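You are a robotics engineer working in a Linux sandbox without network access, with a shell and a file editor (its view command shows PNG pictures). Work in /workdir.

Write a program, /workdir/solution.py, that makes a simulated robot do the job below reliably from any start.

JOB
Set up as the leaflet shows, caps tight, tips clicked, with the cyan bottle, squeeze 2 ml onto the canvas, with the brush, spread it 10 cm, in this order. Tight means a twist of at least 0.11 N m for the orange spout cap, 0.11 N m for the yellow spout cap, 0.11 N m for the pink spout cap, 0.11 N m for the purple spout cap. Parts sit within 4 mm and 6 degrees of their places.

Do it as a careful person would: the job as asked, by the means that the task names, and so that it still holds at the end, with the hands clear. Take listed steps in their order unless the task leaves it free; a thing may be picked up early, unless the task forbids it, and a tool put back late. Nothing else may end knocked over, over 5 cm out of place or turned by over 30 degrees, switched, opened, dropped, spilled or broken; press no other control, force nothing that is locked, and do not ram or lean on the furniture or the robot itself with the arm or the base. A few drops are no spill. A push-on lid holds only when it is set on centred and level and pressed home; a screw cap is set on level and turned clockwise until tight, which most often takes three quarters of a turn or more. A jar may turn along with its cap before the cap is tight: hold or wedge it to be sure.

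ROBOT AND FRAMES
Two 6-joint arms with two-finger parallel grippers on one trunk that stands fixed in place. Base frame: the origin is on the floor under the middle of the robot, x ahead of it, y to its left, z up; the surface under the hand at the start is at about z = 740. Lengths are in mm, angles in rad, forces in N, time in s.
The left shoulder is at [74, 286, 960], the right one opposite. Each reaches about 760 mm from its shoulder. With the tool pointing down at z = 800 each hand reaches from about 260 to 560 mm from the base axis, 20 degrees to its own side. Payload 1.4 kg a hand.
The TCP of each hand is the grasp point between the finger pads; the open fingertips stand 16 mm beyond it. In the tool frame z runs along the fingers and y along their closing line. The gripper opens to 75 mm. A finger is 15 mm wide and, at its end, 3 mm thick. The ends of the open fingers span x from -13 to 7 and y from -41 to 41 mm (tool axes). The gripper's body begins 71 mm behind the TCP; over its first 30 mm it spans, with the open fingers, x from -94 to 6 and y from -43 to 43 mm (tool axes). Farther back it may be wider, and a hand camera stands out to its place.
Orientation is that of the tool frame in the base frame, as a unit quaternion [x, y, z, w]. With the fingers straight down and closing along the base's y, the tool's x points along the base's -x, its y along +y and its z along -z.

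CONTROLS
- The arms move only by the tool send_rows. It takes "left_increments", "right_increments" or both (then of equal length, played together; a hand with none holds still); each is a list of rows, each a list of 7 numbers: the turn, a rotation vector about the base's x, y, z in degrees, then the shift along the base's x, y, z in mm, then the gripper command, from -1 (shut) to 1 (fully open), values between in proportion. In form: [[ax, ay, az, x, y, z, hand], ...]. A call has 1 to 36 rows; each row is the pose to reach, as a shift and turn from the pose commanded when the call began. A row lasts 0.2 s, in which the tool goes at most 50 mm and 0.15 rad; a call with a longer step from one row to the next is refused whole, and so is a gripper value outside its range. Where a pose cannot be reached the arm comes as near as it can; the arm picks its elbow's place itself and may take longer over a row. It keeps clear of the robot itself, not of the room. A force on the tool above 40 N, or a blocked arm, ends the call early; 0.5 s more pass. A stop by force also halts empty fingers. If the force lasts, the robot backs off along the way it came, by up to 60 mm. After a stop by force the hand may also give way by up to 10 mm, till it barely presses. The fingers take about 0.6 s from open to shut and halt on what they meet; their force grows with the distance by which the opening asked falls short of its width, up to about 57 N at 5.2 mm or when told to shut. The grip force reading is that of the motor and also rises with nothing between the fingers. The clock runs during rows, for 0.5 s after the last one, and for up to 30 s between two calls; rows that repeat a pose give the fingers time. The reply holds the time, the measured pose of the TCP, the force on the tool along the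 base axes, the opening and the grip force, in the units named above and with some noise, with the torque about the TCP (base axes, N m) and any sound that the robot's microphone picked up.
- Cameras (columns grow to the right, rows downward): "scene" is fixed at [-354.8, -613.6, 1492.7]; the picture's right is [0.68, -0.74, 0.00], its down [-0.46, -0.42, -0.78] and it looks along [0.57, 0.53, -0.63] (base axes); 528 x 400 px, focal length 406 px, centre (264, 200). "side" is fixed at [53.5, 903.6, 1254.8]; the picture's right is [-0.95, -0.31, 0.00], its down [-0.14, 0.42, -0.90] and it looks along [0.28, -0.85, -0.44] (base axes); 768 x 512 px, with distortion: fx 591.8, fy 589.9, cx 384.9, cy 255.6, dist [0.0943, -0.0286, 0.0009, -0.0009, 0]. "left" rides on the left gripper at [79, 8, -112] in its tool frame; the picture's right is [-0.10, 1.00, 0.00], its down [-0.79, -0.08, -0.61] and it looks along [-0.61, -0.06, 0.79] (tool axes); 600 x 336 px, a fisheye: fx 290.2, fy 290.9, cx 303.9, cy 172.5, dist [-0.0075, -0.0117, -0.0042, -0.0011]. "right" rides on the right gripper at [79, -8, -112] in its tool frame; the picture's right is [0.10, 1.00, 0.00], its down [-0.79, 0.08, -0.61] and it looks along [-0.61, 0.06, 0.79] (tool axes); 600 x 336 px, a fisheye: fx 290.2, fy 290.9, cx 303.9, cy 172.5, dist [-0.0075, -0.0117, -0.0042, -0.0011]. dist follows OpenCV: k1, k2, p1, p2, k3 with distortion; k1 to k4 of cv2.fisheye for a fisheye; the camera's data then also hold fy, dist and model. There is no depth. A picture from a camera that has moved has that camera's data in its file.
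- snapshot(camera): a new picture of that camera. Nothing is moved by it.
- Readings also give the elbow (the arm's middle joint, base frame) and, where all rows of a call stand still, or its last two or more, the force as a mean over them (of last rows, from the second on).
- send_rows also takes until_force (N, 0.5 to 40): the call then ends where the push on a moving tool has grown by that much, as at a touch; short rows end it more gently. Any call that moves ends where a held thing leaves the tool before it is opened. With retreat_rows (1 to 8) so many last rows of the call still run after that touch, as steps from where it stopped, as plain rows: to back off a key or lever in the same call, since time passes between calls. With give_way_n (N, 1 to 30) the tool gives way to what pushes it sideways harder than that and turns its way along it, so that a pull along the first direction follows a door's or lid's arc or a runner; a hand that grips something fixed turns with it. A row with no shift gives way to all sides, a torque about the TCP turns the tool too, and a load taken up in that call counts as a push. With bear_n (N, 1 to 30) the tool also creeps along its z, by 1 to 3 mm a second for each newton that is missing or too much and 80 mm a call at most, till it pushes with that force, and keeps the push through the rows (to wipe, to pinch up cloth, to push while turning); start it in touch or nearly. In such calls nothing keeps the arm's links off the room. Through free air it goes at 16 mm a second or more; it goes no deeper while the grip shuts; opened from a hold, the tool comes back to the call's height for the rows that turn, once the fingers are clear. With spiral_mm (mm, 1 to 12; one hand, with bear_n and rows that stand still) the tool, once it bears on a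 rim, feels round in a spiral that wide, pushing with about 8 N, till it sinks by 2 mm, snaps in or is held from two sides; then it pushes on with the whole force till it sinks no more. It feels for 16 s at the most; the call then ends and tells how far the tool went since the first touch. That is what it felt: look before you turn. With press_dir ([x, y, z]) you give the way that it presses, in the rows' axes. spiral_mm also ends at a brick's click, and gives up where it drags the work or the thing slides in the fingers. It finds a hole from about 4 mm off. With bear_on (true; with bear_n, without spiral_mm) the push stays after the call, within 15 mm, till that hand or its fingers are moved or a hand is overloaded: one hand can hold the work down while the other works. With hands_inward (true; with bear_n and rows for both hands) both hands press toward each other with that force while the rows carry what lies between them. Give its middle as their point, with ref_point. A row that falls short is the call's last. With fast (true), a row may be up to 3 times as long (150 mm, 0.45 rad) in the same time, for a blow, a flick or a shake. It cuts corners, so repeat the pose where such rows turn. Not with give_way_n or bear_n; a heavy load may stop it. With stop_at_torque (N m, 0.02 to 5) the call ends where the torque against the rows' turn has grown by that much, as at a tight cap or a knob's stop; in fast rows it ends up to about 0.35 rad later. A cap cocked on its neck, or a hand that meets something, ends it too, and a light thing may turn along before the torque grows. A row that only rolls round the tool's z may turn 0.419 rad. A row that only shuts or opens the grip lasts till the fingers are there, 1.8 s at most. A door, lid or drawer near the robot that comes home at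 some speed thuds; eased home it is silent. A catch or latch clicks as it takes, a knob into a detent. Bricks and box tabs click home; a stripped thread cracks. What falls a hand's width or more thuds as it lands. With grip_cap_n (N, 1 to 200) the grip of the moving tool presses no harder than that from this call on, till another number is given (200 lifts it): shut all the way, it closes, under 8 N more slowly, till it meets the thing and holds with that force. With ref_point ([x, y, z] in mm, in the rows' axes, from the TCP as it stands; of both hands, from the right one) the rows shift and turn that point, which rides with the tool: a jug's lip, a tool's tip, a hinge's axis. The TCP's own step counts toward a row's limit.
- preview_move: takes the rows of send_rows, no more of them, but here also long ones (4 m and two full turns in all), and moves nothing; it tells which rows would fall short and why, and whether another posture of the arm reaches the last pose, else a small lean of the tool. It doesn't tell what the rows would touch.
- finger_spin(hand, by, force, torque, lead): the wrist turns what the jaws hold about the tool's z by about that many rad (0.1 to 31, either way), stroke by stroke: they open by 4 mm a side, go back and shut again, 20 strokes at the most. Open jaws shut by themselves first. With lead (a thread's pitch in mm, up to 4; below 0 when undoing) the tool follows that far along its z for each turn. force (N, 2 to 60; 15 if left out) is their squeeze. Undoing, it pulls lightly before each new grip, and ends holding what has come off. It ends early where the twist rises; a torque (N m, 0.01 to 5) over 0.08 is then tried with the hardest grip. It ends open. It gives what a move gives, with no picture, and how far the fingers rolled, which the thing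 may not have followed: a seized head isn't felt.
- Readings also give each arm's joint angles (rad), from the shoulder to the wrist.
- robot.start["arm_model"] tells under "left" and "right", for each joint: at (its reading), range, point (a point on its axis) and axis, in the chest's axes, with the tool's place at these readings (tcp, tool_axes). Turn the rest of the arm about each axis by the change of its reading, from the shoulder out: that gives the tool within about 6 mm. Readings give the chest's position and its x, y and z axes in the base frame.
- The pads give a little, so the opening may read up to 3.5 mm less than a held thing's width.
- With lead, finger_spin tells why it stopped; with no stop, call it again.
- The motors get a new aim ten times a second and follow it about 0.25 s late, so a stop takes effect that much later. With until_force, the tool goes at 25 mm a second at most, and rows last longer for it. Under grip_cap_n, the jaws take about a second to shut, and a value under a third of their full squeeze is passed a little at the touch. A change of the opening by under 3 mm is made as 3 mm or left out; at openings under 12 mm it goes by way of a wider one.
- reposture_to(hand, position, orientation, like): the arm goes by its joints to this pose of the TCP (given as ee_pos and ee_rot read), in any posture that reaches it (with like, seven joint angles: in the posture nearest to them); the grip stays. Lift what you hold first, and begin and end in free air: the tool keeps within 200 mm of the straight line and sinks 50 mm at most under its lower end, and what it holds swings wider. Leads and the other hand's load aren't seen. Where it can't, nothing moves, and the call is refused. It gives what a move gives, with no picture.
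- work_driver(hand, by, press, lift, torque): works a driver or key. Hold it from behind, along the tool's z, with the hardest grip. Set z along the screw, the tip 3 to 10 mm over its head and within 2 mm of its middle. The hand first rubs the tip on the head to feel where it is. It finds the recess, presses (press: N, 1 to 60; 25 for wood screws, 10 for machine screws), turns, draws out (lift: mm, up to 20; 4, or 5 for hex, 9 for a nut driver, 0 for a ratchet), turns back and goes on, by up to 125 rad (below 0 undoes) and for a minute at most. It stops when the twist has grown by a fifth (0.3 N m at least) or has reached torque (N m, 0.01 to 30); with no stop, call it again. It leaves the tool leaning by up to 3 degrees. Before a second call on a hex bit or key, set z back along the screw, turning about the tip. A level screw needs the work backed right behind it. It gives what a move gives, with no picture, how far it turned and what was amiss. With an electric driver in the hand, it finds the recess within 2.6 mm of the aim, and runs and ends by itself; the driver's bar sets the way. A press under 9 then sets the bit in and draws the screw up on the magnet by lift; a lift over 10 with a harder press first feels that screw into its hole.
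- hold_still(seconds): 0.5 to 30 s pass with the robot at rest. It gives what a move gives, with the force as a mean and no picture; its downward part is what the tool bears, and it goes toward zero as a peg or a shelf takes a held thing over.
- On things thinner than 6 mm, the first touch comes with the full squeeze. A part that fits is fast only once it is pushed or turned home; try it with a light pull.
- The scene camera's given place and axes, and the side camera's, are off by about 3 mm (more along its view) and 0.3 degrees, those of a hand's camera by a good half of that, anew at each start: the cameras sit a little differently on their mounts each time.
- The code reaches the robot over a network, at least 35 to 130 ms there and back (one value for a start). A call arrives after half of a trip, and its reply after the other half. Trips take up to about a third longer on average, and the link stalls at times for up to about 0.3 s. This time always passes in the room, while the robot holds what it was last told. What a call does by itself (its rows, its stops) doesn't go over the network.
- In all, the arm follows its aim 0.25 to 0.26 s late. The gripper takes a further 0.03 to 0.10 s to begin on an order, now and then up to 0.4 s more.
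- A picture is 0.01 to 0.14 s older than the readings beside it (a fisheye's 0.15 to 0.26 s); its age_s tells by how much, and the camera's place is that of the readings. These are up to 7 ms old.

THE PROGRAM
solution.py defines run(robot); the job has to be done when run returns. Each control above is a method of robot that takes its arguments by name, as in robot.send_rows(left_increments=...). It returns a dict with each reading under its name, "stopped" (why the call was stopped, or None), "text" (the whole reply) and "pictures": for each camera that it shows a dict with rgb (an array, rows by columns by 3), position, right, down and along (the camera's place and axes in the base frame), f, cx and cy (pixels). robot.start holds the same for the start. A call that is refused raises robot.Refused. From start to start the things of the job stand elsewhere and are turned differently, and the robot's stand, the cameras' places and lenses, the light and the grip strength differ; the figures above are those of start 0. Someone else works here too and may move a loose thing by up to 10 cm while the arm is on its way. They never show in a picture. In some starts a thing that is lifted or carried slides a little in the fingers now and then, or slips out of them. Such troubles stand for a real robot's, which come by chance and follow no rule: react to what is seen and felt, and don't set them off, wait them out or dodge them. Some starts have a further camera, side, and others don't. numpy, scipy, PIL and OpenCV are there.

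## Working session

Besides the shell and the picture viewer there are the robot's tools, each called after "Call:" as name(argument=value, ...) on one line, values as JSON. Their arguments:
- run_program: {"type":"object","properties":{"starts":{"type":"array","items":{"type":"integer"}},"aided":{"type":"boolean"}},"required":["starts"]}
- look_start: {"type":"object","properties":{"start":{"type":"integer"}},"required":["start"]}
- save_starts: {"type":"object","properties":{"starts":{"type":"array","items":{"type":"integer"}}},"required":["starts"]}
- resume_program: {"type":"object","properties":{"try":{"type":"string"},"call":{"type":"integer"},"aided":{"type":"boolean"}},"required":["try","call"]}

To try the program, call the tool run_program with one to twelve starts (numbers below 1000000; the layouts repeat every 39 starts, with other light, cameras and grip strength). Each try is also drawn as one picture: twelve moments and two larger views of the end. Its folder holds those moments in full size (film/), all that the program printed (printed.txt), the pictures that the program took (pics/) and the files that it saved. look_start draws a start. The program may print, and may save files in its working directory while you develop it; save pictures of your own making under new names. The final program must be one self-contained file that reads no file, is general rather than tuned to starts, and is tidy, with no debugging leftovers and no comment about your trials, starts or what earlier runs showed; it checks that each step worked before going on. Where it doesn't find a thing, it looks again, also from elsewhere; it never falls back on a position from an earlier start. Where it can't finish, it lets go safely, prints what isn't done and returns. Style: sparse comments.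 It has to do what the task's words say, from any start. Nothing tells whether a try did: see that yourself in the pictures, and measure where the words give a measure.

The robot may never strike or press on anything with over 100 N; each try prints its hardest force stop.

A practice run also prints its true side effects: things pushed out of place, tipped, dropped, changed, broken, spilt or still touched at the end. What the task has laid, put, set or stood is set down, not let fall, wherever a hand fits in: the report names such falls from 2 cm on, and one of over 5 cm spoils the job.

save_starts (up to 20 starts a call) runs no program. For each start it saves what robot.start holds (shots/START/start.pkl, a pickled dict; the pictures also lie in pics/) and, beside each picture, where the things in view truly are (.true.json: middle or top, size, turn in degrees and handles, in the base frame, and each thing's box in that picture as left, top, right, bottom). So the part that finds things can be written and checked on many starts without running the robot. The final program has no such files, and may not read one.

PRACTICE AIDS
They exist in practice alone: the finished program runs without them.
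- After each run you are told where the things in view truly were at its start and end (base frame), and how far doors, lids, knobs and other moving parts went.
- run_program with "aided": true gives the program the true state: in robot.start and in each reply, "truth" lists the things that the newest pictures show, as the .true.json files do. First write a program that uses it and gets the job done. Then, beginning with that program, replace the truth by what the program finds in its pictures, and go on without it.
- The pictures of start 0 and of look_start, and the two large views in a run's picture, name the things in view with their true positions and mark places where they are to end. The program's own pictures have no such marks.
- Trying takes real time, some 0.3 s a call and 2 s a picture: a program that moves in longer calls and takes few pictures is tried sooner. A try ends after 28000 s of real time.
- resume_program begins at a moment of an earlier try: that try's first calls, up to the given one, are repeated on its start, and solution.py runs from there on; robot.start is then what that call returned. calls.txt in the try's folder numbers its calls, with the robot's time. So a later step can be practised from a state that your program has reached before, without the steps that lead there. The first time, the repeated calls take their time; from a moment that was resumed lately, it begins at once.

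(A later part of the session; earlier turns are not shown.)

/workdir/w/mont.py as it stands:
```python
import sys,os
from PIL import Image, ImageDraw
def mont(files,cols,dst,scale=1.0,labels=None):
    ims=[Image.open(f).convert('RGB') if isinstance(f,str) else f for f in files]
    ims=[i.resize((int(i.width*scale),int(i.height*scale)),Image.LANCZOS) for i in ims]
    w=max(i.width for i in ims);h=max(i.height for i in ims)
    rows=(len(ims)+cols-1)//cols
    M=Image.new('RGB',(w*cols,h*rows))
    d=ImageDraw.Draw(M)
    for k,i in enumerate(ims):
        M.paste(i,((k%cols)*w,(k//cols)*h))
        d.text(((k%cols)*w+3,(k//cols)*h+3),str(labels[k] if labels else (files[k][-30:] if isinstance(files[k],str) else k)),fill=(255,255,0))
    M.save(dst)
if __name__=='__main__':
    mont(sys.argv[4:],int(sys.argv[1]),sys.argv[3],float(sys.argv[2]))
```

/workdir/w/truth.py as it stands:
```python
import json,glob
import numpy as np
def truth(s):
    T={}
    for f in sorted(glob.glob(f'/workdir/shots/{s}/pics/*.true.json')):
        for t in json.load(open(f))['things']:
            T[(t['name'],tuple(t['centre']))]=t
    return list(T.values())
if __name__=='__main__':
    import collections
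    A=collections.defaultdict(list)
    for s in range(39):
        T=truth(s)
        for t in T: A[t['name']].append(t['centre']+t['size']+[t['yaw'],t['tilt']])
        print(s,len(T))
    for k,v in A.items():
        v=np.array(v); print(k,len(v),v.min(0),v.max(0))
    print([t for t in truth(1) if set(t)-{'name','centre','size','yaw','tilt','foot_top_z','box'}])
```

View /tmp/a.png

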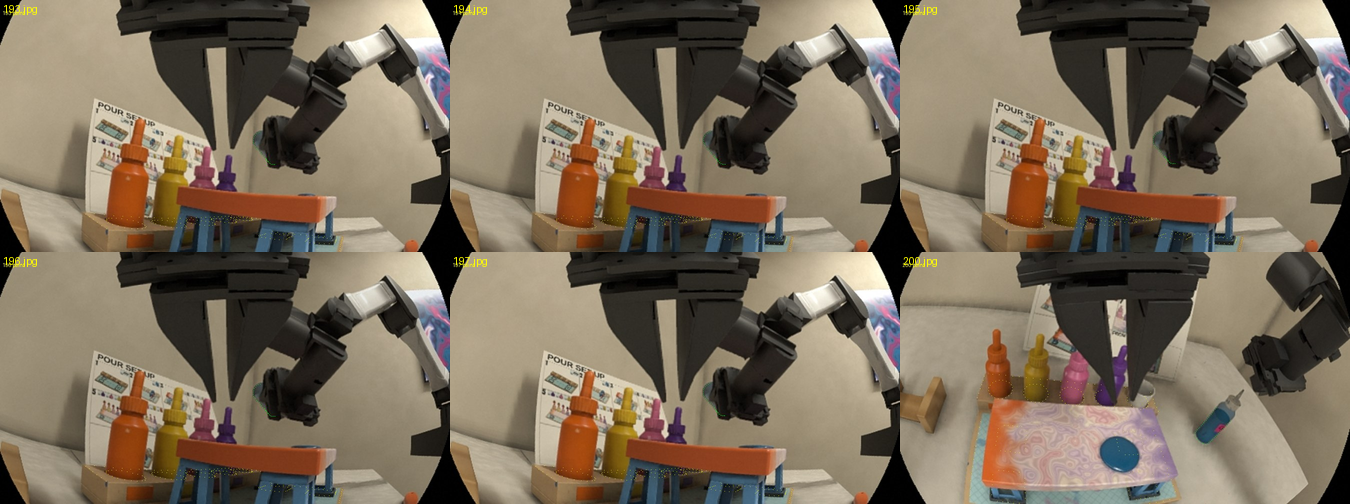

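```bash
cd /workdir/runs; for d in 03[5-9]_* 04[0-4]_*; do [ -f $d/log.txt ] && awk -v d=$d '/ aim /{f=1; a=$0} f&&/viewpoints/{print d, $0; f=0}' $d/log.txt | cut -c1-160; done | tail -70
```

```text
035_start39 [560 t1338 c109]    viewpoints left False 400 33 [12.07 12.1  12.23] [ 0.21 -0.89 -0.41] 313.35
035_start40 [583 t1457 c104]    viewpoints left False 400 234 [8.1  8.23 8.37] [ 0.4  -0.81 -0.44] 290.97
035_start41 [711 t1777 c129]    viewpoints left False 400 235 [7.17 7.19 7.36] [ 0.37 -0.74 -0.56] 287.97
035_start42 [587 t1451 c106]    viewpoints left False 400 244 [8.63 8.66 8.75] [ 0.47 -0.77 -0.44] 325.76
035_start44 [594 t1518 c105]    viewpoints left False 400 45 [10.93 10.97 11.18] [-0.18 -0.95 -0.26] 263.74
035_start45 [574 t1381 c104]    viewpoints left False 400 83 [11.52 11.53 11.6 ] [ 0.26 -0.95 -0.19] 306.05
035_start49 [601 t1494 c101]    viewpoints left False 400 77 [11.18 11.18 11.4 ] [ 0.01 -0.95 -0.3 ] 267.53
035_start50 [653 t1577 c116]    viewpoints left False 400 39 [12.53 12.77 12.77] [ 0.33 -0.91 -0.25] 345.30
035_start52 [505 t1278 c90]    viewpoints left False 400 68 [11.45 11.61 11.68] [-0.61 -0.7  -0.38] 327.35
035_start53 [574 t1444 c106]    viewpoints left False 400 208 [8.08 8.25 8.32] [-0.08 -0.94 -0.34] 226.17
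036_start54 [542 t1332 c115]    viewpoints left False 400 60 [10.22 10.23 10.25] [ 0.21 -0.5  -0.84] 341.12
036_start55 [583 t1347 c116]    viewpoints left False 400 206 [9.1  9.4  9.47] [ 0.33 -0.89 -0.31] 283.92
036_start56 [910 t2119 c186]    viewpoints left False 400 242 [8.64 8.91 9.04] [ 0.2  -0.88 -0.43] 305.13
036_start57 [584 t1370 c125]    viewpoints left False 400 44 [11.07 11.7  11.82] [-0.17 -0.83 -0.54] 267.26
036_start59 [576 t1424 c118]    viewpoints left False 400 38 [12.42 12.43 12.71] [-0.34 -0.81 -0.48] 282.47
036_start60 [625 t1495 c124]    viewpoints left False 400 38 [10.13 11.12 11.55] [ 0.22 -0.42 -0.88] 340.31
036_start61 [600 t1406 c126]    viewpoints left False 400 76 [11.18 11.21 11.33] [-0.26 -0.86 -0.43] 264.78
036_start62 [586 t1496 c115]    viewpoints left False 400 212 [9.46 9.47 9.9 ] [-0.06 -0.98 -0.2 ] 251.90
036_start63 [583 t1527 c111]    viewpoints left False 400 51 [11.33 11.34 11.58] [-0.19 -0.95 -0.25] 264.00
036_start65 [585 t1452 c120]    viewpoints left False 400 400 [6.51 6.54 6.56] [ 0.42 -0.48 -0.78] 376.46
036_start65 [632 t1571 c128]    viewpoints left False 400 61 [11.5  11.56 11.77] [-0.63 -0.7  -0.35] 328.26
037_start66 [640 t1549 c130]    viewpoints left False 400 142 [10.3 10.3 10.3] [ 0.22 -0.92 -0.32] 346.90
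037_start67 [651 t1622 c119]    viewpoints left False 400 400 [5.88 6.24 6.66] [ 0.42 -0.36 -0.83] 298.86
037_start67 [730 t1812 c143]    viewpoints left False 400 73 [11.34 11.74 11.84] [-0.29 -0.93 -0.22] 248.54
037_start68 [628 t1538 c115]    viewpoints left False 400 37 [10.88 11.63 11.69] [-0.53 -0.71 -0.46] 253.65
037_start69 [779 t1904 c144]    viewpoints left False 400 223 [8.71 8.8  8.83] [ 0.05 -0.96 -0.28] 273.39
037_start70 [570 t1435 c108]    viewpoints left False 400 45 [11.86 12.11 12.17] [ 0.33 -0.22 -0.92] 354.59
037_start71 [665 t1706 c131]    viewpoints left False 400 201 [7.52 7.54 7.81] [ 0.4  -0.79 -0.47] 260.57
037_start73 [601 t1496 c128]    viewpoints left False 400 158 [ 9.51  9.9  10.12] [ 0.31 -0.89 -0.34] 306.42
037_start74 [579 t1402 c112]    viewpoints left False 400 128 [11.41 11.46 11.47] [ 0.29 -0.89 -0.34] 360.73
037_start75 [626 t1551 c119]    viewpoints left False 400 35 [11.75 11.89 12.02] [ 0.06 -0.65 -0.76] 260.52
037_start76 [615 t1539 c123]    viewpoints left False 400 205 [8.59 9.09 9.11] [ 0.29 -0.83 -0.48] 307.94
037_start77 [588 t1550 c109]    viewpoints left False 400 55 [11.24 11.29 11.58] [-0.39 -0.83 -0.4 ] 280.54
040_start103 [634 t1620 c135]    viewpoints left False 400 189 [8.96 8.97 9.02] [ 0.49 -0.79 -0.37] 376.83
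040_start111 [522 t1293 c112]    viewpoints right False 400 110 [8.94 9.72 9.92] [-0.53  0.6  -0.6 ] 265.52
040_start113 [557 t1374 c124]    viewpoints left False 400 49 [12.41 12.7  12.8 ] [ 0.2  -0.97 -0.17] 353.54
040_start78 [555 t1380 c129]    viewpoints left False 400 47 [11.75 11.8  11.87] [ 0.19 -0.89 -0.41] 311.88
040_start81 [621 t1551 c138]    viewpoints left False 400 214 [7.84 7.89 7.95] [ 0.46 -0.77 -0.44] 327.22
040_start85 [613 t1542 c129]    viewpoints left False 400 215 [8.68 8.78 9.  ] [-0.06 -0.91 -0.41] 260.14
040_start88 [609 t1550 c129]    viewpoints left False 400 74 [11.2 11.2 11.4] [ 0.   -0.96 -0.3 ] 264.60
040_start93 [565 t1378 c122]    viewpoints left False 400 81 [11.05 11.38 11.45] [-0.43 -0.85 -0.29] 259.12
040_start94 [594 t1415 c121]    viewpoints left False 400 30 [11.59 11.6  12.07] [-0.07 -0.77 -0.63] 261.87
040_start95 [654 t1636 c140]    viewpoints left False 400 192 [ 9.93 10.24 10.24] [ 0.1  -0.95 -0.3 ] 275.14
040_start97 [561 t1441 c125]    viewpoints left False 400 75 [10.43 10.92 11.02] [-0.37 -0.9  -0.22] 236.94
040_start99 [618 t1518 c139]    viewpoints left False 400 170 [9.51 9.6  9.71] [ 0.31 -0.89 -0.34] 325.01
044_start156 [630 t1578 c153]    viewpoints left False 400 43 [11.01 11.11 11.26] [-0.63 -0.56 -0.55] 299.42
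044_start158 [676 t1686 c117]    viewpoints right False 400 151 [11.12 11.22 11.39] [ 0.96  0.2  -0.21] 307.38
044_start160 [568 t1442 c106]    viewpoints left False 400 178 [7.82 7.96 7.98] [-0.03 -0.84 -0.54] 299.28
044_start162 [596 t1408 c113]    viewpoints left False 400 52 [11.94 11.96 12.02] [-0.34 -0.89 -0.31] 304.70
044_start164 [664 t1618 c117]    viewpoints left False 400 209 [8.93 9.76 9.77] [ 0.04 -0.97 -0.25] 276.60
044_start166 [592 t1457 c106]    viewpoints left False 400 73 [11.29 11.3  11.54] [ 0.   -0.96 -0.3 ] 264.94
044_start168 [576 t1474 c108]    viewpoints left False 400 128 [10.82 11.09 11.1 ] [ 0.21 -0.98  0.  ] 336.05
044_start170 [583 t1491 c111]    viewpoints left False 400 179 [7.93 7.95 8.13] [ 0.03 -0.84 -0.53] 302.19
044_start172 [561 t1380 c99]    viewpoints left False 400 389 [6.48 6.5  6.55] [ 0.55 -0.18 -0.81] 371.86
044_start174 [510 t1241 c98]    viewpoints left False 400 51 [10.88 11.07 11.5 ] [-0.16 -0.83 -0.53] 267.35
044_start181 [595 t1558 c106]    viewpoints left False 400 221 [8.92 9.27 9.35] [ 0.01 -0.96 -0.29] 265.61
044_start183 [607 t1488 c121]    viewpoints left False 400 122 [10.21 10.24 10.28] [ 0.36 -0.87 -0.34] 344.87
```

```bash
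cd /workdir/runs/044_start172; sed -n 368,400p log.txt | cut -c1-200 | grep -v " sent "; ls v | sed -n 20,60p | tr '\n' ' '; sed -n 1360,1560p log.txt | grep -v " sent \|find \|gauge" | cut -c1-200
```

```text
[133 t306 c47] STEP orange bottle
[133 t306 c47] plan orange bottle 3.91 left direct 67.00
[137 t320 c48] view 53 left - tray [413.33 107.1    0.88]
[137 t320 c48] refit orange bottle 0.00 10.00 [0. 0. 0. 0. 0. 0.] [1.5 1.5]
[137 t320 c48] refit orange bottle 0.00 10.00 [-0.05 -0.14  0.    0.   -0.    0.  ] [8. 8.]
[137 t320 c48] seek orange bottle None
[137 t320 c48] TROUBLE Failed('the orange bottle has been moved')
[141 t329 c48]    viewpoints right False 400 363 [5.51 5.87 5.88] [ 0.4  -0.01 -0.92] 372.25
[144 t337 c48] tray 0 0.92 2.20 [ 0.08  0.37  0.13  0.08 -0.05 -0.02]
[144 t337 c48] view 54 right placed tray [413.27 106.88   0.85]
[144 t337 c49] seek orange bottle (0.8, array([ 401.6 , -324.2 ,  739.96]))
[144 t337 c49]    viewpoints right False 400 394 [3.86 3.87 4.39] [ 0.45 -0.01 -0.89] 330.80
[145 t337 c49] tray 0 0.92 1.11 [ 0.06  0.23  0.08  0.05 -0.03 -0.02]
[145 t337 c49] view 55 right placed tray [413.24 106.76   0.84]
[145 t337 c49] refit orange bottle 0.84 103.00 [-0.15 -0.08  0.   -0.   -0.    0.  ] [0.64 0.49]
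[145 t337 c49] plan orange bottle 3.90 left direct 67.00
[148 t346 c49] view 56 left - tray [413.24 106.76   0.84]
[148 t346 c49] refit orange bottle 0.02 17.00 [ 0.71  0.51  0.02  0.   -0.    0.  ] [0.97 1.22]
[148 t346 c49] refit orange bottle 0.43 20.00 [ 4.28  2.26 -0.04 -0.01 -0.02 -0.  ] [8. 8.]
[148 t346 c49] seek orange bottle None
[148 t346 c49] TROUBLE Failed('the orange bottle has been moved')
020.jpg 021.jpg 022.jpg 023.jpg 024.jpg 025.jpg 026.jpg 027.jpg 028.jpg 029.jpg 030.jpg 031.jpg 032.jpg 033.jpg 034.jpg 035.jpg 036.jpg 037.jpg 038.jpg 039.jpg 040.jpg 041.jpg 043.jpg 044.jpg 045.jpg 046.jpg 047.jpg 048.jpg 049.jpg 050.jpg 051.jpg 052.jpg 053.jpg 056.jpg 059.jpg 062.jpg 065.jpg 068.jpg 069.jpg 070.jpg 071.jpg [551 t1349 c97] at grasp [1.45 0.51 0.87]  [ 330.8  -506.83  740.17]
[554 t1353 c97] view 184 right - tray [413.67 106.95   0.8 ]
[554 t1353 c97]   slid? cyan bottle 1.00 0.92 0.00 
[554 t1353 c97] measured cyan bottle (np.float64(0.9565217391304348), np.float64(46.0)) [ 326.4  -504.37  767.69] lean 1.03 
[554 t1353 c97] aim 2.09 30.00 az -45.00 closing 0.08
[558 t1372 c99]   TEXT ['heard: thud', 'stopped in row 18 (right hand): the held thing left the tool; the commanded pose is now the measured one']
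[559 t1374 c99] TROUBLE Failed('the cyan bottle slipped from the fingers')
[561 t1380 c99]    viewpoints left False 400 389 [6.48 6.5  6.55] [ 0.55 -0.18 -0.81] 371.86
[563 t1383 c100] tray 0 0.98 0.52 [ 0.24 -0.02  0.03 -0.   -0.05  0.03]
[563 t1383 c100] view 185 left placed tray [413.53 106.92   0.78]
[563 t1383 c100] refit canvas 0.76 80.00 [-2.23 -0.19 -0.01  0.01 -0.    0.08] [0.7 0.5]
[563 t1383 c100] PLACED canvas [-1.75 -0.04  0.    0.    0.    3.22]  [413.53 106.92]
[563 t1383 c100] blob diameter 47.38 75.45
[563 t1383 c100] SAVED squeezing_the_paint call 563
[563 t1383 c100] STEP cyan bottle back
[563 t1383 c100]    viewpoints left False 400 387 [10.29 10.41 10.54] [ 0.23 -0.11 -0.97] 344.58
[565 t1386 c100] tray 0 0.91 2.56 [ 0.35  0.05  0.   -0.04 -0.07 -0.14]
[565 t1386 c100] view 186 left placed tray [413.28 107.02   0.85]
[565 t1386 c101] seek cyan bottle (0.5, array([314.14,  87.2 , 854.28]))
[565 t1386 c101]    viewpoints left False 400 400 [5.15 5.29 5.37] [ 0.48 -0.16 -0.86] 273.27
[568 t1394 c102] tray 0 0.92 0.02 [-0.02  0.01 -0.01  0.   -0.01  0.  ]
[568 t1394 c102] view 187 left placed tray [413.29 107.01   0.85]
[568 t1394 c102]    viewpoints left True 400 376 [8.61 9.1  9.1 ] [-0.26 -0.71 -0.65] 247.96
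[570 t1398 c102] view 188 left - tray [413.29 107.01   0.85]
[570 t1398 c104] seek cyan bottle (0.53, array([428.06,  -7.34, 852.05]))
[570 t1398 c104] plan cyan bottle 3.08 right direct 55.00
[573 t1410 c104] tray 0 0.94 1.85 [ 0.31 -0.63 -0.13 -0.09  0.02 -0.01]
[573 t1410 c104] view 189 right placed tray [413.18 107.24   0.85]
[573 t1410 c104] refit cyan bottle 0.77 79.00 [ 0.09 -1.29  0.11  0.06 -0.33 -0.35] [0.54 0.62]
[574 t1414 c104] settle [-1.37 -0.55 -0.16  6.97 -8.86 -6.56]
[575 t1416 c104] at grasp [ 0.55 -0.17 -0.29]  [428.15  -8.62 852.16]
[579 t1426 c104]   TEXT ['heard: thud', 'stopped in row 9 (right hand): the held thing left the tool; the commanded pose is now the measured one']
[580 t1429 c104] TROUBLE Failed('the cyan bottle slipped from the fingers')
[582 t1435 c104]    viewpoints right False 400 400 [ 9.02 10.47 10.91] [ 0.13 -0.07 -0.99] 346.63
[583 t1435 c104] tray 0 1.00 0.81 [ 0.11  0.11 -0.34 -0.05  0.03  0.02]
[583 t1435 c104] view 190 right placed tray [413.14 107.27   0.85]
[583 t1435 c105] seek cyan bottle (0.43, array([489.49, -32.48, 781.75]))
[583 t1435 c105]    viewpoints right False 400 400 [6.6  6.89 6.89] [ 0.19  0.09 -0.98] 375.88
[585 t1438 c105] tray 0 0.77 1.83 [-0.35  0.34 -0.07  0.02  0.05  0.06]
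[585 t1438 c105] view 191 right placed tray [413.24 107.2    0.84]
[585 t1438 c107] seek cyan bottle (0.48, array([339.87, -40.68, 775.03]))
[585 t1438 c107]    viewpoints right False 400 398 [4.71 5.15 5.21] [ 0.26  0.24 -0.93] 264.57
[587 t1442 c107] tray 0 0.59 0.16 [-0.08 -0.1   0.03 -0.02  0.01  0.01]
[587 t1442 c107] view 192 right placed tray [413.28 107.22   0.84]
[587 t1442 c107]    viewpoints right True 400 372 [9.19 9.28 9.33] [ 0.87  0.18 -0.45] 315.87
[589 t1446 c107] tray 0 0.80 0.83 [-0.1   0.1   0.02 -0.02 -0.    0.08]
[589 t1446 c107] view 193 right placed tray [413.31 107.18   0.83]
[589 t1446 c111] seek cyan bottle (0.62, array([406.13,  31.06, 837.2 ]))
[589 t1446 c111] plan cyan bottle 1.71 right direct 46.00
[591 t1453 c111] view 194 right - tray [413.31 107.18   0.83]
[591 t1453 c111] refit cyan bottle -0.08 51.00 [0. 0. 0. 0. 0. 0.] [1.89 2.22]
[591 t1453 c111] refit cyan bottle 0.08 43.00 [-12.75   2.13   0.49  -0.09   0.62  -0.  ] [8.05 8.13]
[591 t1453 c111] TROUBLE Failed('the cyan bottle has been moved')
[593 t1459 c111]    viewpoints left False 400 372 [5.83 6.24 6.31] [ 0.59 -0.24 -0.77] 252.92
[596 t1468 c112] tray 0 0.91 1.76 [-0.2   0.26  0.2   0.03 -0.01  0.05]
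[596 t1468 c112] view 195 left placed tray [413.42 107.04   0.81]
[596 t1468 c113] seek cyan bottle (0.57, array([324.31,  88.13, 857.44]))
[596 t1468 c113]    viewpoints left False 400 400 [5.12 5.23 5.31] [ 0.5  -0.16 -0.85] 281.48
[598 t1472 c113] tray 0 0.94 0.15 [ 0.04  0.09  0.    0.01 -0.02 -0.  ]
[598 t1472 c113] view 196 left placed tray [413.4  107.02   0.81]
[598 t1472 c113]    viewpoints left True 400 380 [8.55 8.6  9.07] [-0.01 -0.78 -0.62] 243.49
[600 t1476 c113] view 197 left - tray [413.4  107.02   0.81]
[600 t1476 c115] seek cyan bottle (0.75, array([336.16,  81.28, 853.07]))
[600 t1476 c115] plan cyan bottle 5.36 right direct 55.00
[602 t1482 c115] tray 0 0.87 2.71 [-0.35 -0.19  0.01 -0.07  0.1  -0.03]
[602 t1482 c115] view 198 right placed tray [413.5  107.09   0.82]
[602 t1482 c115] refit cyan bottle 0.91 99.00 [-0.1   0.18  0.07  0.45 -0.41  0.27] [0.37 0.47]
[603 t1488 c115] settle [-0.19 -1.53 -3.27 -0.63  4.34  4.  ]
[604 t1490 c115] at grasp [0.87 1.1  4.02]  [336.06  81.47 853.14]
[605 t1493 c115] settle [-0.03  0.53  1.29  2.09 -0.04  0.38]
[605 t1493 c115] at grasp [-0.03  0.53  1.29]  [336.06  81.47 853.14]
[611 t1514 c116] view 199 right - tray [413.5  107.09   0.82]
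[611 t1514 c116]   slid? cyan bottle 0.00 0.94 0.00 
[611 t1514 c116] measured cyan bottle (np.float64(0.9777777777777777), np.float64(45.0)) [ 328.93 -503.28  767.6 ] lean 0.25 
[612 t1518 c116] settle [ 2.6  -2.97  1.16 -5.18 -6.89  0.97]
[613 t1519 c116] down [ 1.11  1.52  1.17 -0.22 -0.02  0.01]
[615 t1522 c117]    viewpoints right False 400 267 [5.77 5.78 5.87] [ 0.31  0.07 -0.95] 248.31
[617 t1528 c117] view 200 right - tray [413.5  107.09   0.82]
[617 t1528 c117] refit cyan bottle 0.59 45.00 [ 0.87  0.95  0.03  0.01  0.01 -0.  ] [1.17 0.98]
[617 t1528 c117] SAVED cyan_bottle_back call 617
[617 t1528 c117] STEP finding the paint
[617 t1528 c117]    viewpoints left False 400 387 [6.46 6.48 6.53] [ 0.55 -0.18 -0.82] 370.62
[619 t1532 c117] tray 0 0.98 0.38 [ 0.17 -0.03  0.05 -0.01 -0.05  0.02]
[619 t1532 c117] view 201 left placed tray [413.39 107.09   0.81]
[619 t1532 c117] refit canvas 0.84 80.00 [-0.12  0.28 -0.17  0.02 -0.03 -0.04] [0.71 0.49]
[619 t1532 c117] PLACED canvas [-1.77  0.26  0.    0.    0.    3.22]  [413.39 107.09]
[619 t1532 c117] BLOB from above 0.00  [-15.  -55.   17.6]
[619 t1532 c117] TROUBLE Failed('no paint is seen on the canvas')
[621 t1538 c117]    viewpoints left False 400 387 [4.53 4.53 6.18] [ 0.55 -0.18 -0.82] 370.48
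[622 t1538 c117] tray 0 1.00 0.39 [ 0.03 -0.23  0.03 -0.03 -0.03  0.01]
[622 t1538 c117] view 202 left placed tray [413.36 107.2    0.8 ]
```

```bash
cd /workdir/runs/044_start172/v; python /workdir/w/mont.py 2 0.75 /tmp/a.png 053.jpg 056.jpg; cd ../../044_start156; sed -n 1335,1500p log.txt | grep -v " sent \|find \|gauge\|tray 0" | cut -c1-200 | head -70
```

```text
[543 t1342 c106] plan drip cup 1.11 right direct 24.00
[545 t1347 c106] view 184 right placed tray [371.42  -2.51  -0.09]
[545 t1347 c106] refit drip cup 0.76 80.00 [-0.37 -0.55  0.05 -0.    0.    0.  ] [0.69 0.46]
[546 t1351 c106] settle [-0.55  1.13 -0.96 -1.07 -0.66  0.42]
[547 t1353 c106] at grasp [-0.73 -0.26  0.02]  [ 417.51 -339.97  740.07]
[552 t1365 c106] TROUBLE Failed('the drip cup slipped from the fingers')
[554 t1371 c106]    viewpoints right False 400 395 [5.55 5.81 5.83] [ 0.37  0.12 -0.92] 316.34
[556 t1373 c106] view 185 right placed tray [371.39  -2.61  -0.09]
[556 t1373 c108] seek drip cup (0.37, array([ 615.04, -100.95,  759.92]))
[556 t1373 c108]    viewpoints right False 400 380 [11.18 11.29 11.32] [ 0.19  0.37 -0.91] 294.99
[558 t1379 c108] tray 4 0.55 0.12 [ 0.11  0.46 -0.12 -0.01  0.01 -0.09]
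[558 t1379 c108] tray 50 0.08 1.75 [-47.91  46.02   0.07   0.    -0.01  -0.68]
[558 t1379 c108] view 186 right - tray [371.39  -2.61  -0.09]
[558 t1379 c108]    viewpoints right True 400 309 [13.85 14.07 14.33] [ 0.61  0.64 -0.46] 245.41
[560 t1382 c108] view 187 right placed tray [371.32  -2.74  -0.1 ]
[560 t1382 c110] seek drip cup (0.2, array([606.17, -86.47, 759.86]))
[560 t1382 c110]    viewpoints right False 400 399 [6.14 6.18 6.2 ] [ 0.17 -0.   -0.99] 338.82
[562 t1388 c110] view 188 right - tray [371.32  -2.74  -0.1 ]
[562 t1388 c111] seek drip cup (0.22, array([ 609.57, -184.03,  759.94]))
[562 t1388 c111]    viewpoints right False 400 400 [5.4  5.41 5.66] [ 0.28  0.18 -0.94] 335.43
[564 t1392 c111] view 189 right placed tray [371.37  -2.74  -0.11]
[564 t1392 c113] seek drip cup (0.32, array([442.99, -73.4 , 777.28]))
[564 t1392 c113]    viewpoints right False 400 389 [7.95 8.05 8.15] [-0.03  0.66 -0.75] 298.82
[566 t1397 c113] tray 4 0.51 0.63 [-1.78  0.41 -0.19 -0.01  0.02 -0.46]
[566 t1397 c114] tray 50 0.05 10.62 [-195.94   46.97   -0.07   -0.01    0.02  -10.11]
[566 t1397 c114] view 190 right - tray [371.37  -2.74  -0.11]
[566 t1397 c114]    viewpoints right True 400 363 [11.96 15.48 15.61] [-0.16 -0.15 -0.98] 292.86
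[568 t1401 c114] view 191 right placed tray [371.43  -2.72  -0.1 ]
[568 t1401 c114] seek drip cup (0.31, array([451.07, -44.13, 758.64]))
[568 t1401 c116] plan drip cup inf None direct None
[568 t1401 c119] plan drip cup inf None direct None
[568 t1401 c120] set aside drip cup inf None None
[568 t1401 c120] TROUBLE Failed('the drip cup cannot be reached')
[570 t1413 c120]    viewpoints right False 400 396 [5.53 5.74 5.86] [-0.13  0.05 -0.99] 313.59
[572 t1415 c120] view 192 right - tray [371.43  -2.72  -0.1 ]
[572 t1415 c120] refit drip cup 0.63 43.00 [ 0.53  0.28  0.06 -0.11  0.15 -0.  ] [2.34 1.79]
[572 t1415 c122] plan drip cup inf None direct None
[572 t1415 c124] plan drip cup inf None direct None
[572 t1415 c126] set aside drip cup inf None None
[572 t1415 c126] TROUBLE Failed('the drip cup cannot be reached')
[574 t1426 c126]    viewpoints right False 400 396 [4.23 4.23 5.73] [-0.13  0.05 -0.99] 313.47
[575 t1426 c126] view 193 right - tray [371.43  -2.72  -0.1 ]
[575 t1426 c126] refit drip cup 0.65 41.00 [-1.31  0.77  0.19  0.07  0.13  0.  ] [2.38 1.83]
[575 t1426 c128] plan drip cup inf None direct None
[575 t1426 c130] plan drip cup inf None direct None
[575 t1426 c131] set aside drip cup inf None None
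[575 t1426 c131] TROUBLE Failed('the drip cup cannot be reached')
[577 t1437 c131]    viewpoints right False 400 395 [4.2  5.24 5.74] [-0.13  0.05 -0.99] 311.65
[578 t1437 c131] view 194 right - tray [371.43  -2.72  -0.1 ]
[578 t1437 c131] refit drip cup 0.63 43.00 [0.92 1.66 0.21 0.12 0.23 0.  ] [2.3  1.79]
[578 t1437 c133] plan drip cup inf None direct None
[578 t1437 c135] plan drip cup inf None direct None
[578 t1437 c137] set aside drip cup inf None None
[578 t1437 c137] TROUBLE Failed('the drip cup cannot be reached')
[580 t1449 c137] GAVE UP drip cup the drip cup cannot be reached
[580 t1449 c137] SAVED drip_cup call 580
[580 t1449 c137] STEP checking the canvas
[580 t1449 c137]    viewpoints right False 400 397 [7.06 7.52 7.7 ] [ 0.14  0.15 -0.98] 276.14
[582 t1456 c137] view 195 right placed tray [371.45  -2.66  -0.13]
[582 t1456 c137] refit drip cup -0.00 32.00 [0. 0. 0. 0. 0. 0.] [4.61 4.38]
[582 t1456 c137] refit canvas 0.87 69.00 [ 3.97 -2.26 -0.28  0.01 -0.02  0.74] [0.42 0.44]
[582 t1456 c137] PLACED canvas [ 4.15 -2.15  0.    0.    0.    2.2 ]  [371.45  -2.66]
[582 t1456 c138] canvas hold [  0. 122.] -75.00 -1.00 10.00 10.00 16.14
```

View /tmp/a.png

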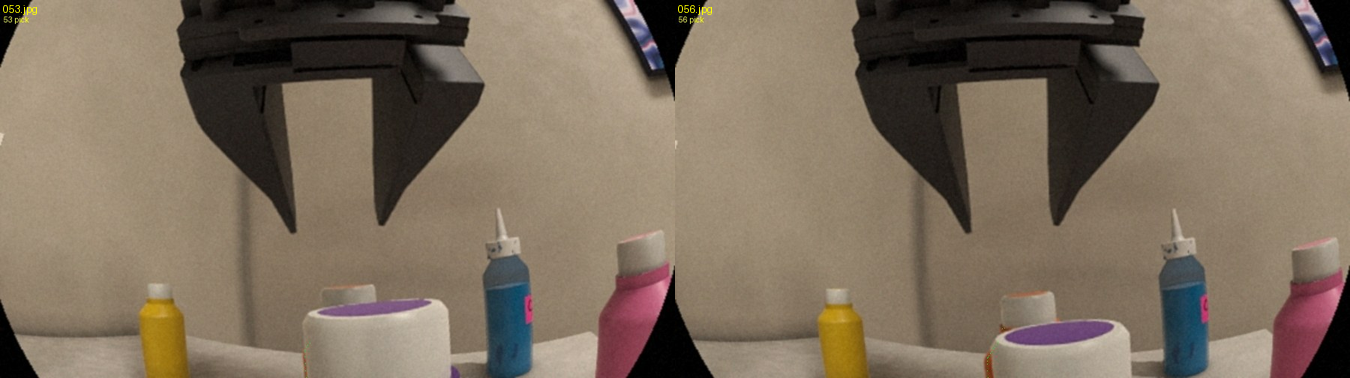

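```bash
cd /workdir/w; sed -n 1343,1350p ../runs/044_start156/log.txt | cut -c1-220; grep -n "convincing" src/*.py | cut -c1-200; sed -n '/^class Thing/,/^def outline/p' src/c_things.py | head -130; grep -h "seek drip cup" ../runs/03[3-9]_*/log.txt ../runs/04*/log.txt | awk '{print $7}' | tr -d '(,' | sort -n | uniq -c | tr '\n' ';'
```

```text
[547 t1353 c106] at grasp [-0.73 -0.26  0.02]  [ 417.51 -339.97  740.07]
[548 t1355 c106]   sent r lag [ 1. -0.  6. -5. -6.  2.] miss [-0.8 -0.5  0. ] gap 48.10 gf 10.40 F [-1.1, -0.05, -0.12] T [0.0, -0.05, -0.02] {'grip_cap_n': 6.0} 
[549 t1356 c106]   sent r lag [ 1. -9.  3. -5. -5.  1.] miss [ 1.2 -0.4  3.3] gap 48.10 gf 6.00 F [-0.3, 0.3, -1.2] T [0.0, -0.05, -0.01]  
[550 t1360 c106]   sent l lag [ 6. -9.  7. -2.  3. -3.] miss [-2.7  1.7  0.9] gap 9.70 gf 0.00 F [5.1, 1.2, 3.3] T [0.04, 0.03, 0.06]  
[551 t1363 c106]   sent r lag [ 390.  508. -539.  182.  266. -711.] miss [ 76.7 188.  -51.6] gap 29.00 gf 0.00 F [-0.2, -0.1, -1.8] T [-0.02, -0.06, -0.07]  stopped in row 7 (right hand): the held thing left the tool; th
[552 t1365 c106]   sent r lag [-2. -0. -1.  1. -3.  5.] miss [ 0.1 -0.9  1.6] gap 0.00 gf 10.90 F [-5.0, -0.1, -2.0] T [-0.01, -0.07, 0.07]  
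[552 t1365 c106] TROUBLE Failed('the drip cup slipped from the fingers')
[553 t1368 c106]   sent l lag [ 2.  2. -2. -3. -3. -3.] miss [0.6 0.6 0.2] gap 9.70 gf 0.10 F [0.0, -0.5, 0.4] T [0.0, -0.01, -0.02]  
src/c_things.py:84:        self.convincing = 0.3 if kind == "cup" else 0.45
src/e_world.py:149:        if found is None or found[0] < thing.convincing:
src/e_world.py:164:        if score < thing.convincing:
src/e_world.py:205:                if count >= 16 and score < 0.6 * thing.convincing and self.refit(thing, view) is False:
src/f_hands.py:309:        if count >= 10 and score < 0.7 * thing.convincing:
class Thing:
    """A part of the kit. It rides on its carrier (the tray, a hand or another thing), if it has one."""

    def __init__(self, name, kind, paint=None, pieces=None):
        self.name, self.kind, self.paint, self.grip = name, kind, paint, GRIPS.get(kind)
        self.pieces = pieces or pieces_of(kind, paint)
        self.points = np.vstack([piece.points for piece in self.pieces])
        self.middle = (self.points.min(0) + self.points.max(0)) / 2
        self.radius = norm(self.points - self.middle).max()
        self.carrier, self.local, self.doubt, self.home, self.site = None, None, None, None, None
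        self.level = TABLE + 50 * (kind == "canvas")
        self.fold = {"riser": 4, "canvas": 1, "brush": 1}.get(kind, 36)
        self.convincing = 0.3 if kind == "cup" else 0.45
        self.lost = True

    @property
    def pose(self):
        return self.local if self.carrier is None or self.local is None else self.carrier.pose @ self.local

    @property
    def upright(self):
        return self.local is None or lean(self.pose) < 45 * DEG

    def attitudes(self):
        """The poses in which the thing can rest at the origin."""
        angles = {"riser": [95.3], "cup": [85.2], "cap": [90, 120], "canvas": [], "brush": []}.get(self.kind, [90])
        lying = turn("y", np.array(angles) * DEG)
        return [np.eye(4)] + [shift(0, 0, -apply(pose, self.points)[:, 2].min()) @ pose for pose in lying]

    def bare(self):
        """The same shape, to be told by any edges along its unpainted pieces."""
        pieces = [Piece(piece.points, None if piece.paint else "plain", piece.inlay) for piece in self.pieces]
        return Thing(self.name, self.kind, pieces=pieces)

    def put(self, pose, carrier=None):
        self.carrier, self.local = carrier, pose if carrier is None else inverse(carrier.pose) @ pose

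    def rides_on(self, other):
        return self.carrier is other or isinstance(self.carrier, Thing) and self.carrier.rides_on(other)

    def hulls(self):
        return [apply(self.pose, piece.points) for piece in self.pieces]

    def balls(self):
        """Rows of centre and radius that roughly fill the thing."""
        low, high = self.points.min(0), self.points.max(0)
        counts = (high - low) // 44 * 2 + 1 + 2 * (np.arange(3) == 2)
        centres = low + (grid(*map(np.arange, counts)) + 0.5) / counts * (high - low)
        return np.c_[centres, np.maximum(-self.distance(centres, np.eye(4)), 0) + 6]

    def distance(self, points, pose=None):
        """How far points lie outside the thing; too little near its corners, and only rough when far."""
        local = apply(inverse(self.pose if pose is None else pose), points)
        distance = norm(local - np.clip(local, self.points.min(0), self.points.max(0)))
        near = distance < 60
        inside = np.min([(local[near] @ piece.planes[:, :3].T + piece.planes[:, 3]).max(-1) for piece in self.pieces], 0)
        distance[near] = np.where(distance[near] > 0, np.maximum(inside, distance[near]), inside)
        return distance


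def pierces(piece, eye, targets, grow, beyond):
    """Whether the rays from the eye to the targets (and on past them, with `beyond`) pass through a piece."""
    height = piece.planes[:, :3] @ eye + piece.planes[:, 3] - grow
    rate = (targets - eye) @ piece.planes[:, :3].T + 1e-12
    enter = np.where(rate < 0, -height / rate, 0.0).max(1)
    return (enter < np.where(rate > 0, -height / rate, np.inf).min(1)) & ((enter < 1) | beyond)


def outline(view, thing, pose, others=(), spacing=2.5):
      4 None;      1 0.15;      1 0.2;      1 0.22;      1 0.23;      1 0.28;      1 0.31;      3 0.32;      1 0.37;      1 0.4;      1 0.43;      1 0.44;      2 0.45;      2 0.46;      2 0.47;      2 0.48;      3 0.49;      3 0.5;      1 0.51;      3 0.52;      3 0.53;      8 0.54;      1 0.55;      4 0.56;      7 0.57;      5 0.58;      8 0.59;      5 0.6;      7 0.61;      4 0.62;      4 0.63;      2 0.64;      4 0.65;      1 0.66;      3 0.67;      1 0.77;
```

```bash
cd /workdir/runs; grep -l "drip cup slipped" 0[2-4]*/log.txt | while read f; do echo == $f; awk '/drip cup slipped/{f=1} f&&/(seek drip|refit drip|PLACED drip|TROUBLE|plan drip)/{print}' $f | cut -c1-150 | head -14; done; cat /workdir/w/t111.py; cat /workdir/w/dev.py | head -80
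```

```text
== 028_start0/log.txt
[112 t268 c61] TROUBLE the drip cup slipped from the fingers
[114 t272 c62] seek drip cup None
[114 t272 c63] seek drip cup (0.27, array([ 591.29, -118.02,  740.63]))
[116 t277 c64] seek drip cup None
[116 t277 c64] seek drip cup (0.47, array([455.97, 164.46, 758.  ]))
[118 t281 c65] refit drip cup -0.21 64.00 [-1.04  3.54 -0.46  0.15  0.07 -0.  ] [2.13 2.07]
[118 t281 c65] seek drip cup (0.36, array([473.94, 198.61, 743.72]))
[118 t281 c65] refit drip cup 0.34 49.00 [ 0.76  1.45  0.44  0.55 -0.38 -0.  ] [2.7  2.26]
[118 t281 c66] plan drip cup 11.07 left [231.6  -62.43] 0.00
[120 t291 c67] refit drip cup 0.01 51.00 [-0.4   0.79 -1.01  0.29 -1.22 -0.  ] [1.99 2.15]
[120 t291 c67] refit drip cup 0.16 53.00 [-5.24 18.62  0.3   0.76 -0.6  -0.  ] [8.44 8.31]
[120 t291 c68] seek drip cup (0.43, array([444.5 ,  92.  , 775.63]))
[120 t291 c68] TROUBLE the drip cup has been moved
[122 t295 c68] refit drip cup 0.00 0.00 [0. 0. 0. 0. 0. 0.] [10.77 10.77]
== 029_start22/log.txt
[643 t1533 c154] TROUBLE the drip cup slipped from the fingers
[645 t1536 c156] seek drip cup (0.3, array([389.13, -23.64, 776.11]))
[647 t1542 c159] seek drip cup (0.28, array([ 400.82, -357.27,  740.  ]))
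[649 t1546 c162] seek drip cup (0.28, array([ 429.83, -123.42,  758.63]))
[651 t1551 c164] seek drip cup (0.26, array([ 401.3 , -356.81,  739.98]))
[653 t1556 c166] seek drip cup (0.34, array([372.89, -22.47, 777.  ]))
[657 t1566 c167] seek drip cup (0.0, array([370.31,   6.11, 775.63]))
[659 t1570 c169] seek drip cup (0.47, array([ 468.73, -311.57,  759.9 ]))
[662 t1577 c170] seek drip cup (0.49, array([ 468.63, -311.75,  759.91]))
[662 t1577 c170] plan drip cup 2.54 right direct 46.00
[664 t1582 c171] refit drip cup 0.72 80.00 [-0.16  1.29  0.22  0.01 -0.01  0.4 ] [0.91 0.95]
[684 t1620 c173] PLACED drip cup 0.62 121.00 [-1.07 -0.62  0.51] 0.55 | TRUE [507.0, -87.0, 784.0] yaw -26.0 tilt 0
[726 t1726 c182] TROUBLE no free way for the arm
[751 t1781 c186] TROUBLE no free way for the arm
== 029_start26/log.txt
[673 t1573 c158] TROUBLE the drip cup slipped from the fingers
[676 t1580 c161] seek drip cup (0.57, array([553.23, -32.33, 753.97]))
[679 t1587 c164] seek drip cup (0.61, array([552.76, -32.5 , 755.04]))
[679 t1587 c165] plan drip cup 1.73 right direct 37.00
[681 t1594 c165] refit drip cup 0.79 80.00 [-0.83 -1.04  0.11 -0.38  0.48  0.  ] [0.97 0.96]
[699 t1623 c167] PLACED drip cup 0.79 111.00 [-0.41  0.7   1.47] 0.32 | TRUE [558.0, -35.0, 784.0] yaw 89.0 tilt 0
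== 044_start156/log.txt
[552 t1365 c106] TROUBLE Failed('the drip cup slipped from the fingers')
[556 t1373 c108] seek drip cup (0.37, array([ 615.04, -100.95,  759.92]))
[560 t1382 c110] seek drip cup (0.2, array([606.17, -86.47, 759.86]))
[562 t1388 c111] seek drip cup (0.22, array([ 609.57, -184.03,  759.94]))
[564 t1392 c113] seek drip cup (0.32, array([442.99, -73.4 , 777.28]))
[568 t1401 c114] seek drip cup (0.31, array([451.07, -44.13, 758.64]))
[568 t1401 c116] plan drip cup inf None direct None
[568 t1401 c119] plan drip cup inf None direct None
[568 t1401 c120] TROUBLE Failed('the drip cup cannot be reached')
[572 t1415 c120] refit drip cup 0.63 43.00 [ 0.53  0.28  0.06 -0.11  0.15 -0.  ] [2.34 1.79]
[572 t1415 c122] plan drip cup inf None direct None
[572 t1415 c124] plan drip cup inf None direct None
[572 t1415 c126] TROUBLE Failed('the drip cup cannot be reached')
[575 t1426 c126] refit drip cup 0.65 41.00 [-1.31  0.77  0.19  0.07  0.13  0.  ] [2.38 1.83]
from dev import *
import glob,sys
class Stop(Exception): pass
def note(*a):
    if a[0]=='canvas hold': out.append(' '.join('%s'%np.round(x,1) for x in a[1:])); raise Stop
DEV.note=note
seen=set()
for f in sorted(glob.glob('/workdir/runs/03[4-7]_*/state_drip_cup.pkl'))[::-1]:
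    s=int(f.split('start')[1].split('/')[0])
    if s%39 in seen or (s%39)%2!=int(sys.argv[1]): continue
    seen.add(s%39); out=[]
    for st in 'riser_4','canvas','drip_cup':
        w=thaw(f.replace('drip_cup',st))
        for a in w.arms: a.shunned=[]
        try: w.take_canvas(w.arms[0])
        except Stop: pass
        except Failed as e: out.append(str(e))
    print('%2d'%(s%39),s,' | '.join(out),flush=True)
import sys,glob,pickle,json
sys.path.insert(0,'/workdir/w')
src=''.join(open(f).read() for f in sorted(glob.glob('/workdir/w/src/*.py')))+open('/workdir/w/devhooks.py').read()
open('/workdir/w/full.py','w').write(src)
from full import *
from truth import truth
from mont import mont
from PIL import Image, ImageDraw
np.set_printoptions(precision=2,suppress=True,linewidth=170)
def load(s): return pickle.load(open(f'/workdir/shots/{s}/start.pkl','rb'))
def true_tray(s):
    c=[t['centre'] for t in truth(s) if t['name']=='canvas'][0]; return shift(c[0]-81.6,c[1]-335.1,0.)
FOOT=FEET
def lock(cal,h,q,drift,p,gap,white,wide):
    pose,doubt=cal.expect(h,q,drift); v=View(p,pose,doubt); v.hand=h; v.gap=gap; tray=cal.tray()
    v.clear&=1-v.silhouette(finger_hulls(gap),4,MOUNTS[h])
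    if h in white: v.white=white[h]
    st=None; big=np.sqrt(doubt.diagonal()[:3].max())>3 or np.sqrt(doubt.diagonal()[3:].max())>0.7*DEG
    if big: st=nudged(pose,search(lambda x:tray_match(v,tray,nudged(pose,x),v.clear*0),doubt,count=1200 if wide else 300))
    f=fit_camera(v,tray,st,reaches=(8,5,3,2) if big else (5,3,2)); v.share=0 if f is None else f[3]; v.step=np.zeros(6)
    if v.share>0.5:
        v.step=difference(f[0],pose)*[1,1,1,57.3,57.3,57.3]
        v.pose=cal.learn(h,q,drift,*f[:3]); v.doubt=np.linalg.inv(np.linalg.inv(doubt)+f[1])
        if h not in white and v.balance(apply(cal.tray(),BARE_TABLE)): white[h]=v.white
    v.q=q; v.drift=drift
    return v
def old_views(run,s,verbose=False):
    D=pickle.load(open(f'/workdir/runs/{run}/data.pkl','rb'))
    cal=Calibration(); white={}
    for rnd in range(2):
        out=[]; prev={}; cal.covariance=np.diag(cal.SCALE**2) if rnd==0 else cal.covariance
        for i,p in enumerate(D['pics']):
            h=p['cam']
            if h not in FEET: continue
            L=D['log'][p['log']]; q=solve_joints(inverse(FEET[h])@View.stated_pose(p)@inverse(MOUNTS[h]))
            drift=np.clip((q-prev.get(h,q))/0.01,-1,1); prev[h]=q
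            v=lock(cal,h,q,drift,p,L[h+'_finger_gap'],white,i==0); v.i=i; out.append(v)
            if verbose and rnd==0: print(i,h,'share %.2f'%v.share,v.step,cal.x[-3:]*[1,1,57.3])
    return out,cal
def true_things(s,T=None):
    out=[]
    for t in T or truth(s):
        n=t['name']; w=n.split()
        kind,paint={'stool':('riser','sky'),'canvas':('canvas','marble'),'small':('cup','hollow')}.get(w[0]) or (('bottle',w[1]) if w[0]=='short' else (w[2],w[0]))
        th=Thing(n,kind,paint); c=t['centre']
        th.put(shift(c[0],c[1],t['foot_top_z'][0])@turn('z',(t['yaw']+(90 if kind=='canvas' else 0))*DEG)); out.append(th)
    return out
def kit():
    L=[Thing('canvas','canvas','marble'),Thing('brush','brush','orange')]+[Thing(f'riser {i}','riser','sky') for i in range(4)]
    L+=[Thing('cyan bottle','squeeze bottle','teal')]+[Thing(c+' bottle','bottle',c) for c in COLOURS]+[Thing('cup','cup','hollow')]
    return L+[Thing(c+' '+k,k,c) for k in('cap','tip') for c in COLOURS]
def draw(v,things,scale=1.5,others=None):
    im=Image.fromarray(v.rgb).resize((int(v.rgb.shape[1]*scale),int(v.rgb.shape[0]*scale)),Image.BICUBIC); d=ImageDraw.Draw(im)
    for t in things:
        if t.pose is None: continue
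        for paint,pts,n,dep in outline(v,t,t.pose,[o for o in (others or things) if o.pose is not None]):
            for x,y in (v.project(apply(t.pose,pts))+0.5)*scale-0.5: d.point((x,y),fill=(0,255,0))
    return im.rotate(180) if v.fisheye else im
def survey_offline(V,T,verbose=True,s=None):
    tray=Thing('tray','tray'); tray.put(T); known=[tray]; K=kit(); TT=true_things(s) if s is not None else []
    def allowed(p):
        x,y,_=apply(inverse(T),p)[0]; return -200<x<330 and -680<y<600 and not(-87<x and abs(y)<175)
    res=[]
    for t in K:
        t0=time.time(); r=find(t,V,790. if t.kind=='canvas' else TABLE,known,allowed)
        if r is None: res.append((t.name,0,None,None)); verbose and print(t.name,'NONE'); continue
        if r[0]>0.3: t.put(r[1]); t.doubt=r[2]; known.append(t)
        c=[u for u in TT if u.kind==t.kind and u.paint==t.paint]; e=None
        if c:
            P=true_tray(s)@inverse(T)@r[1]; u=min(c,key=lambda u:norm(u.pose[:2,3]-P[:2,3])); e=np.r_[P[:3,3]-u.pose[:3,3],wrap(heading(P)-heading(u.pose),np.pi/2)/DEG if t.kind in HEADINGS else 0]
        res.append((t.name,r[0],r[1],e))
        if verbose: print(t.name.ljust(14),'%.2f'%r[0],r[1][:3,3].round(1),'%.0f'%(heading(r[1])/DEG),e,np.sqrt(r[2].diagonal()[:2]),'%.2fs'%(time.time()-t0))
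    return known,res
import time

def replies(run):
    out=[]
    with open(f'/workdir/runs/{run}/replies.pkl','rb') as f:
        while True:
            try: out.append(pickle.load(f))
```

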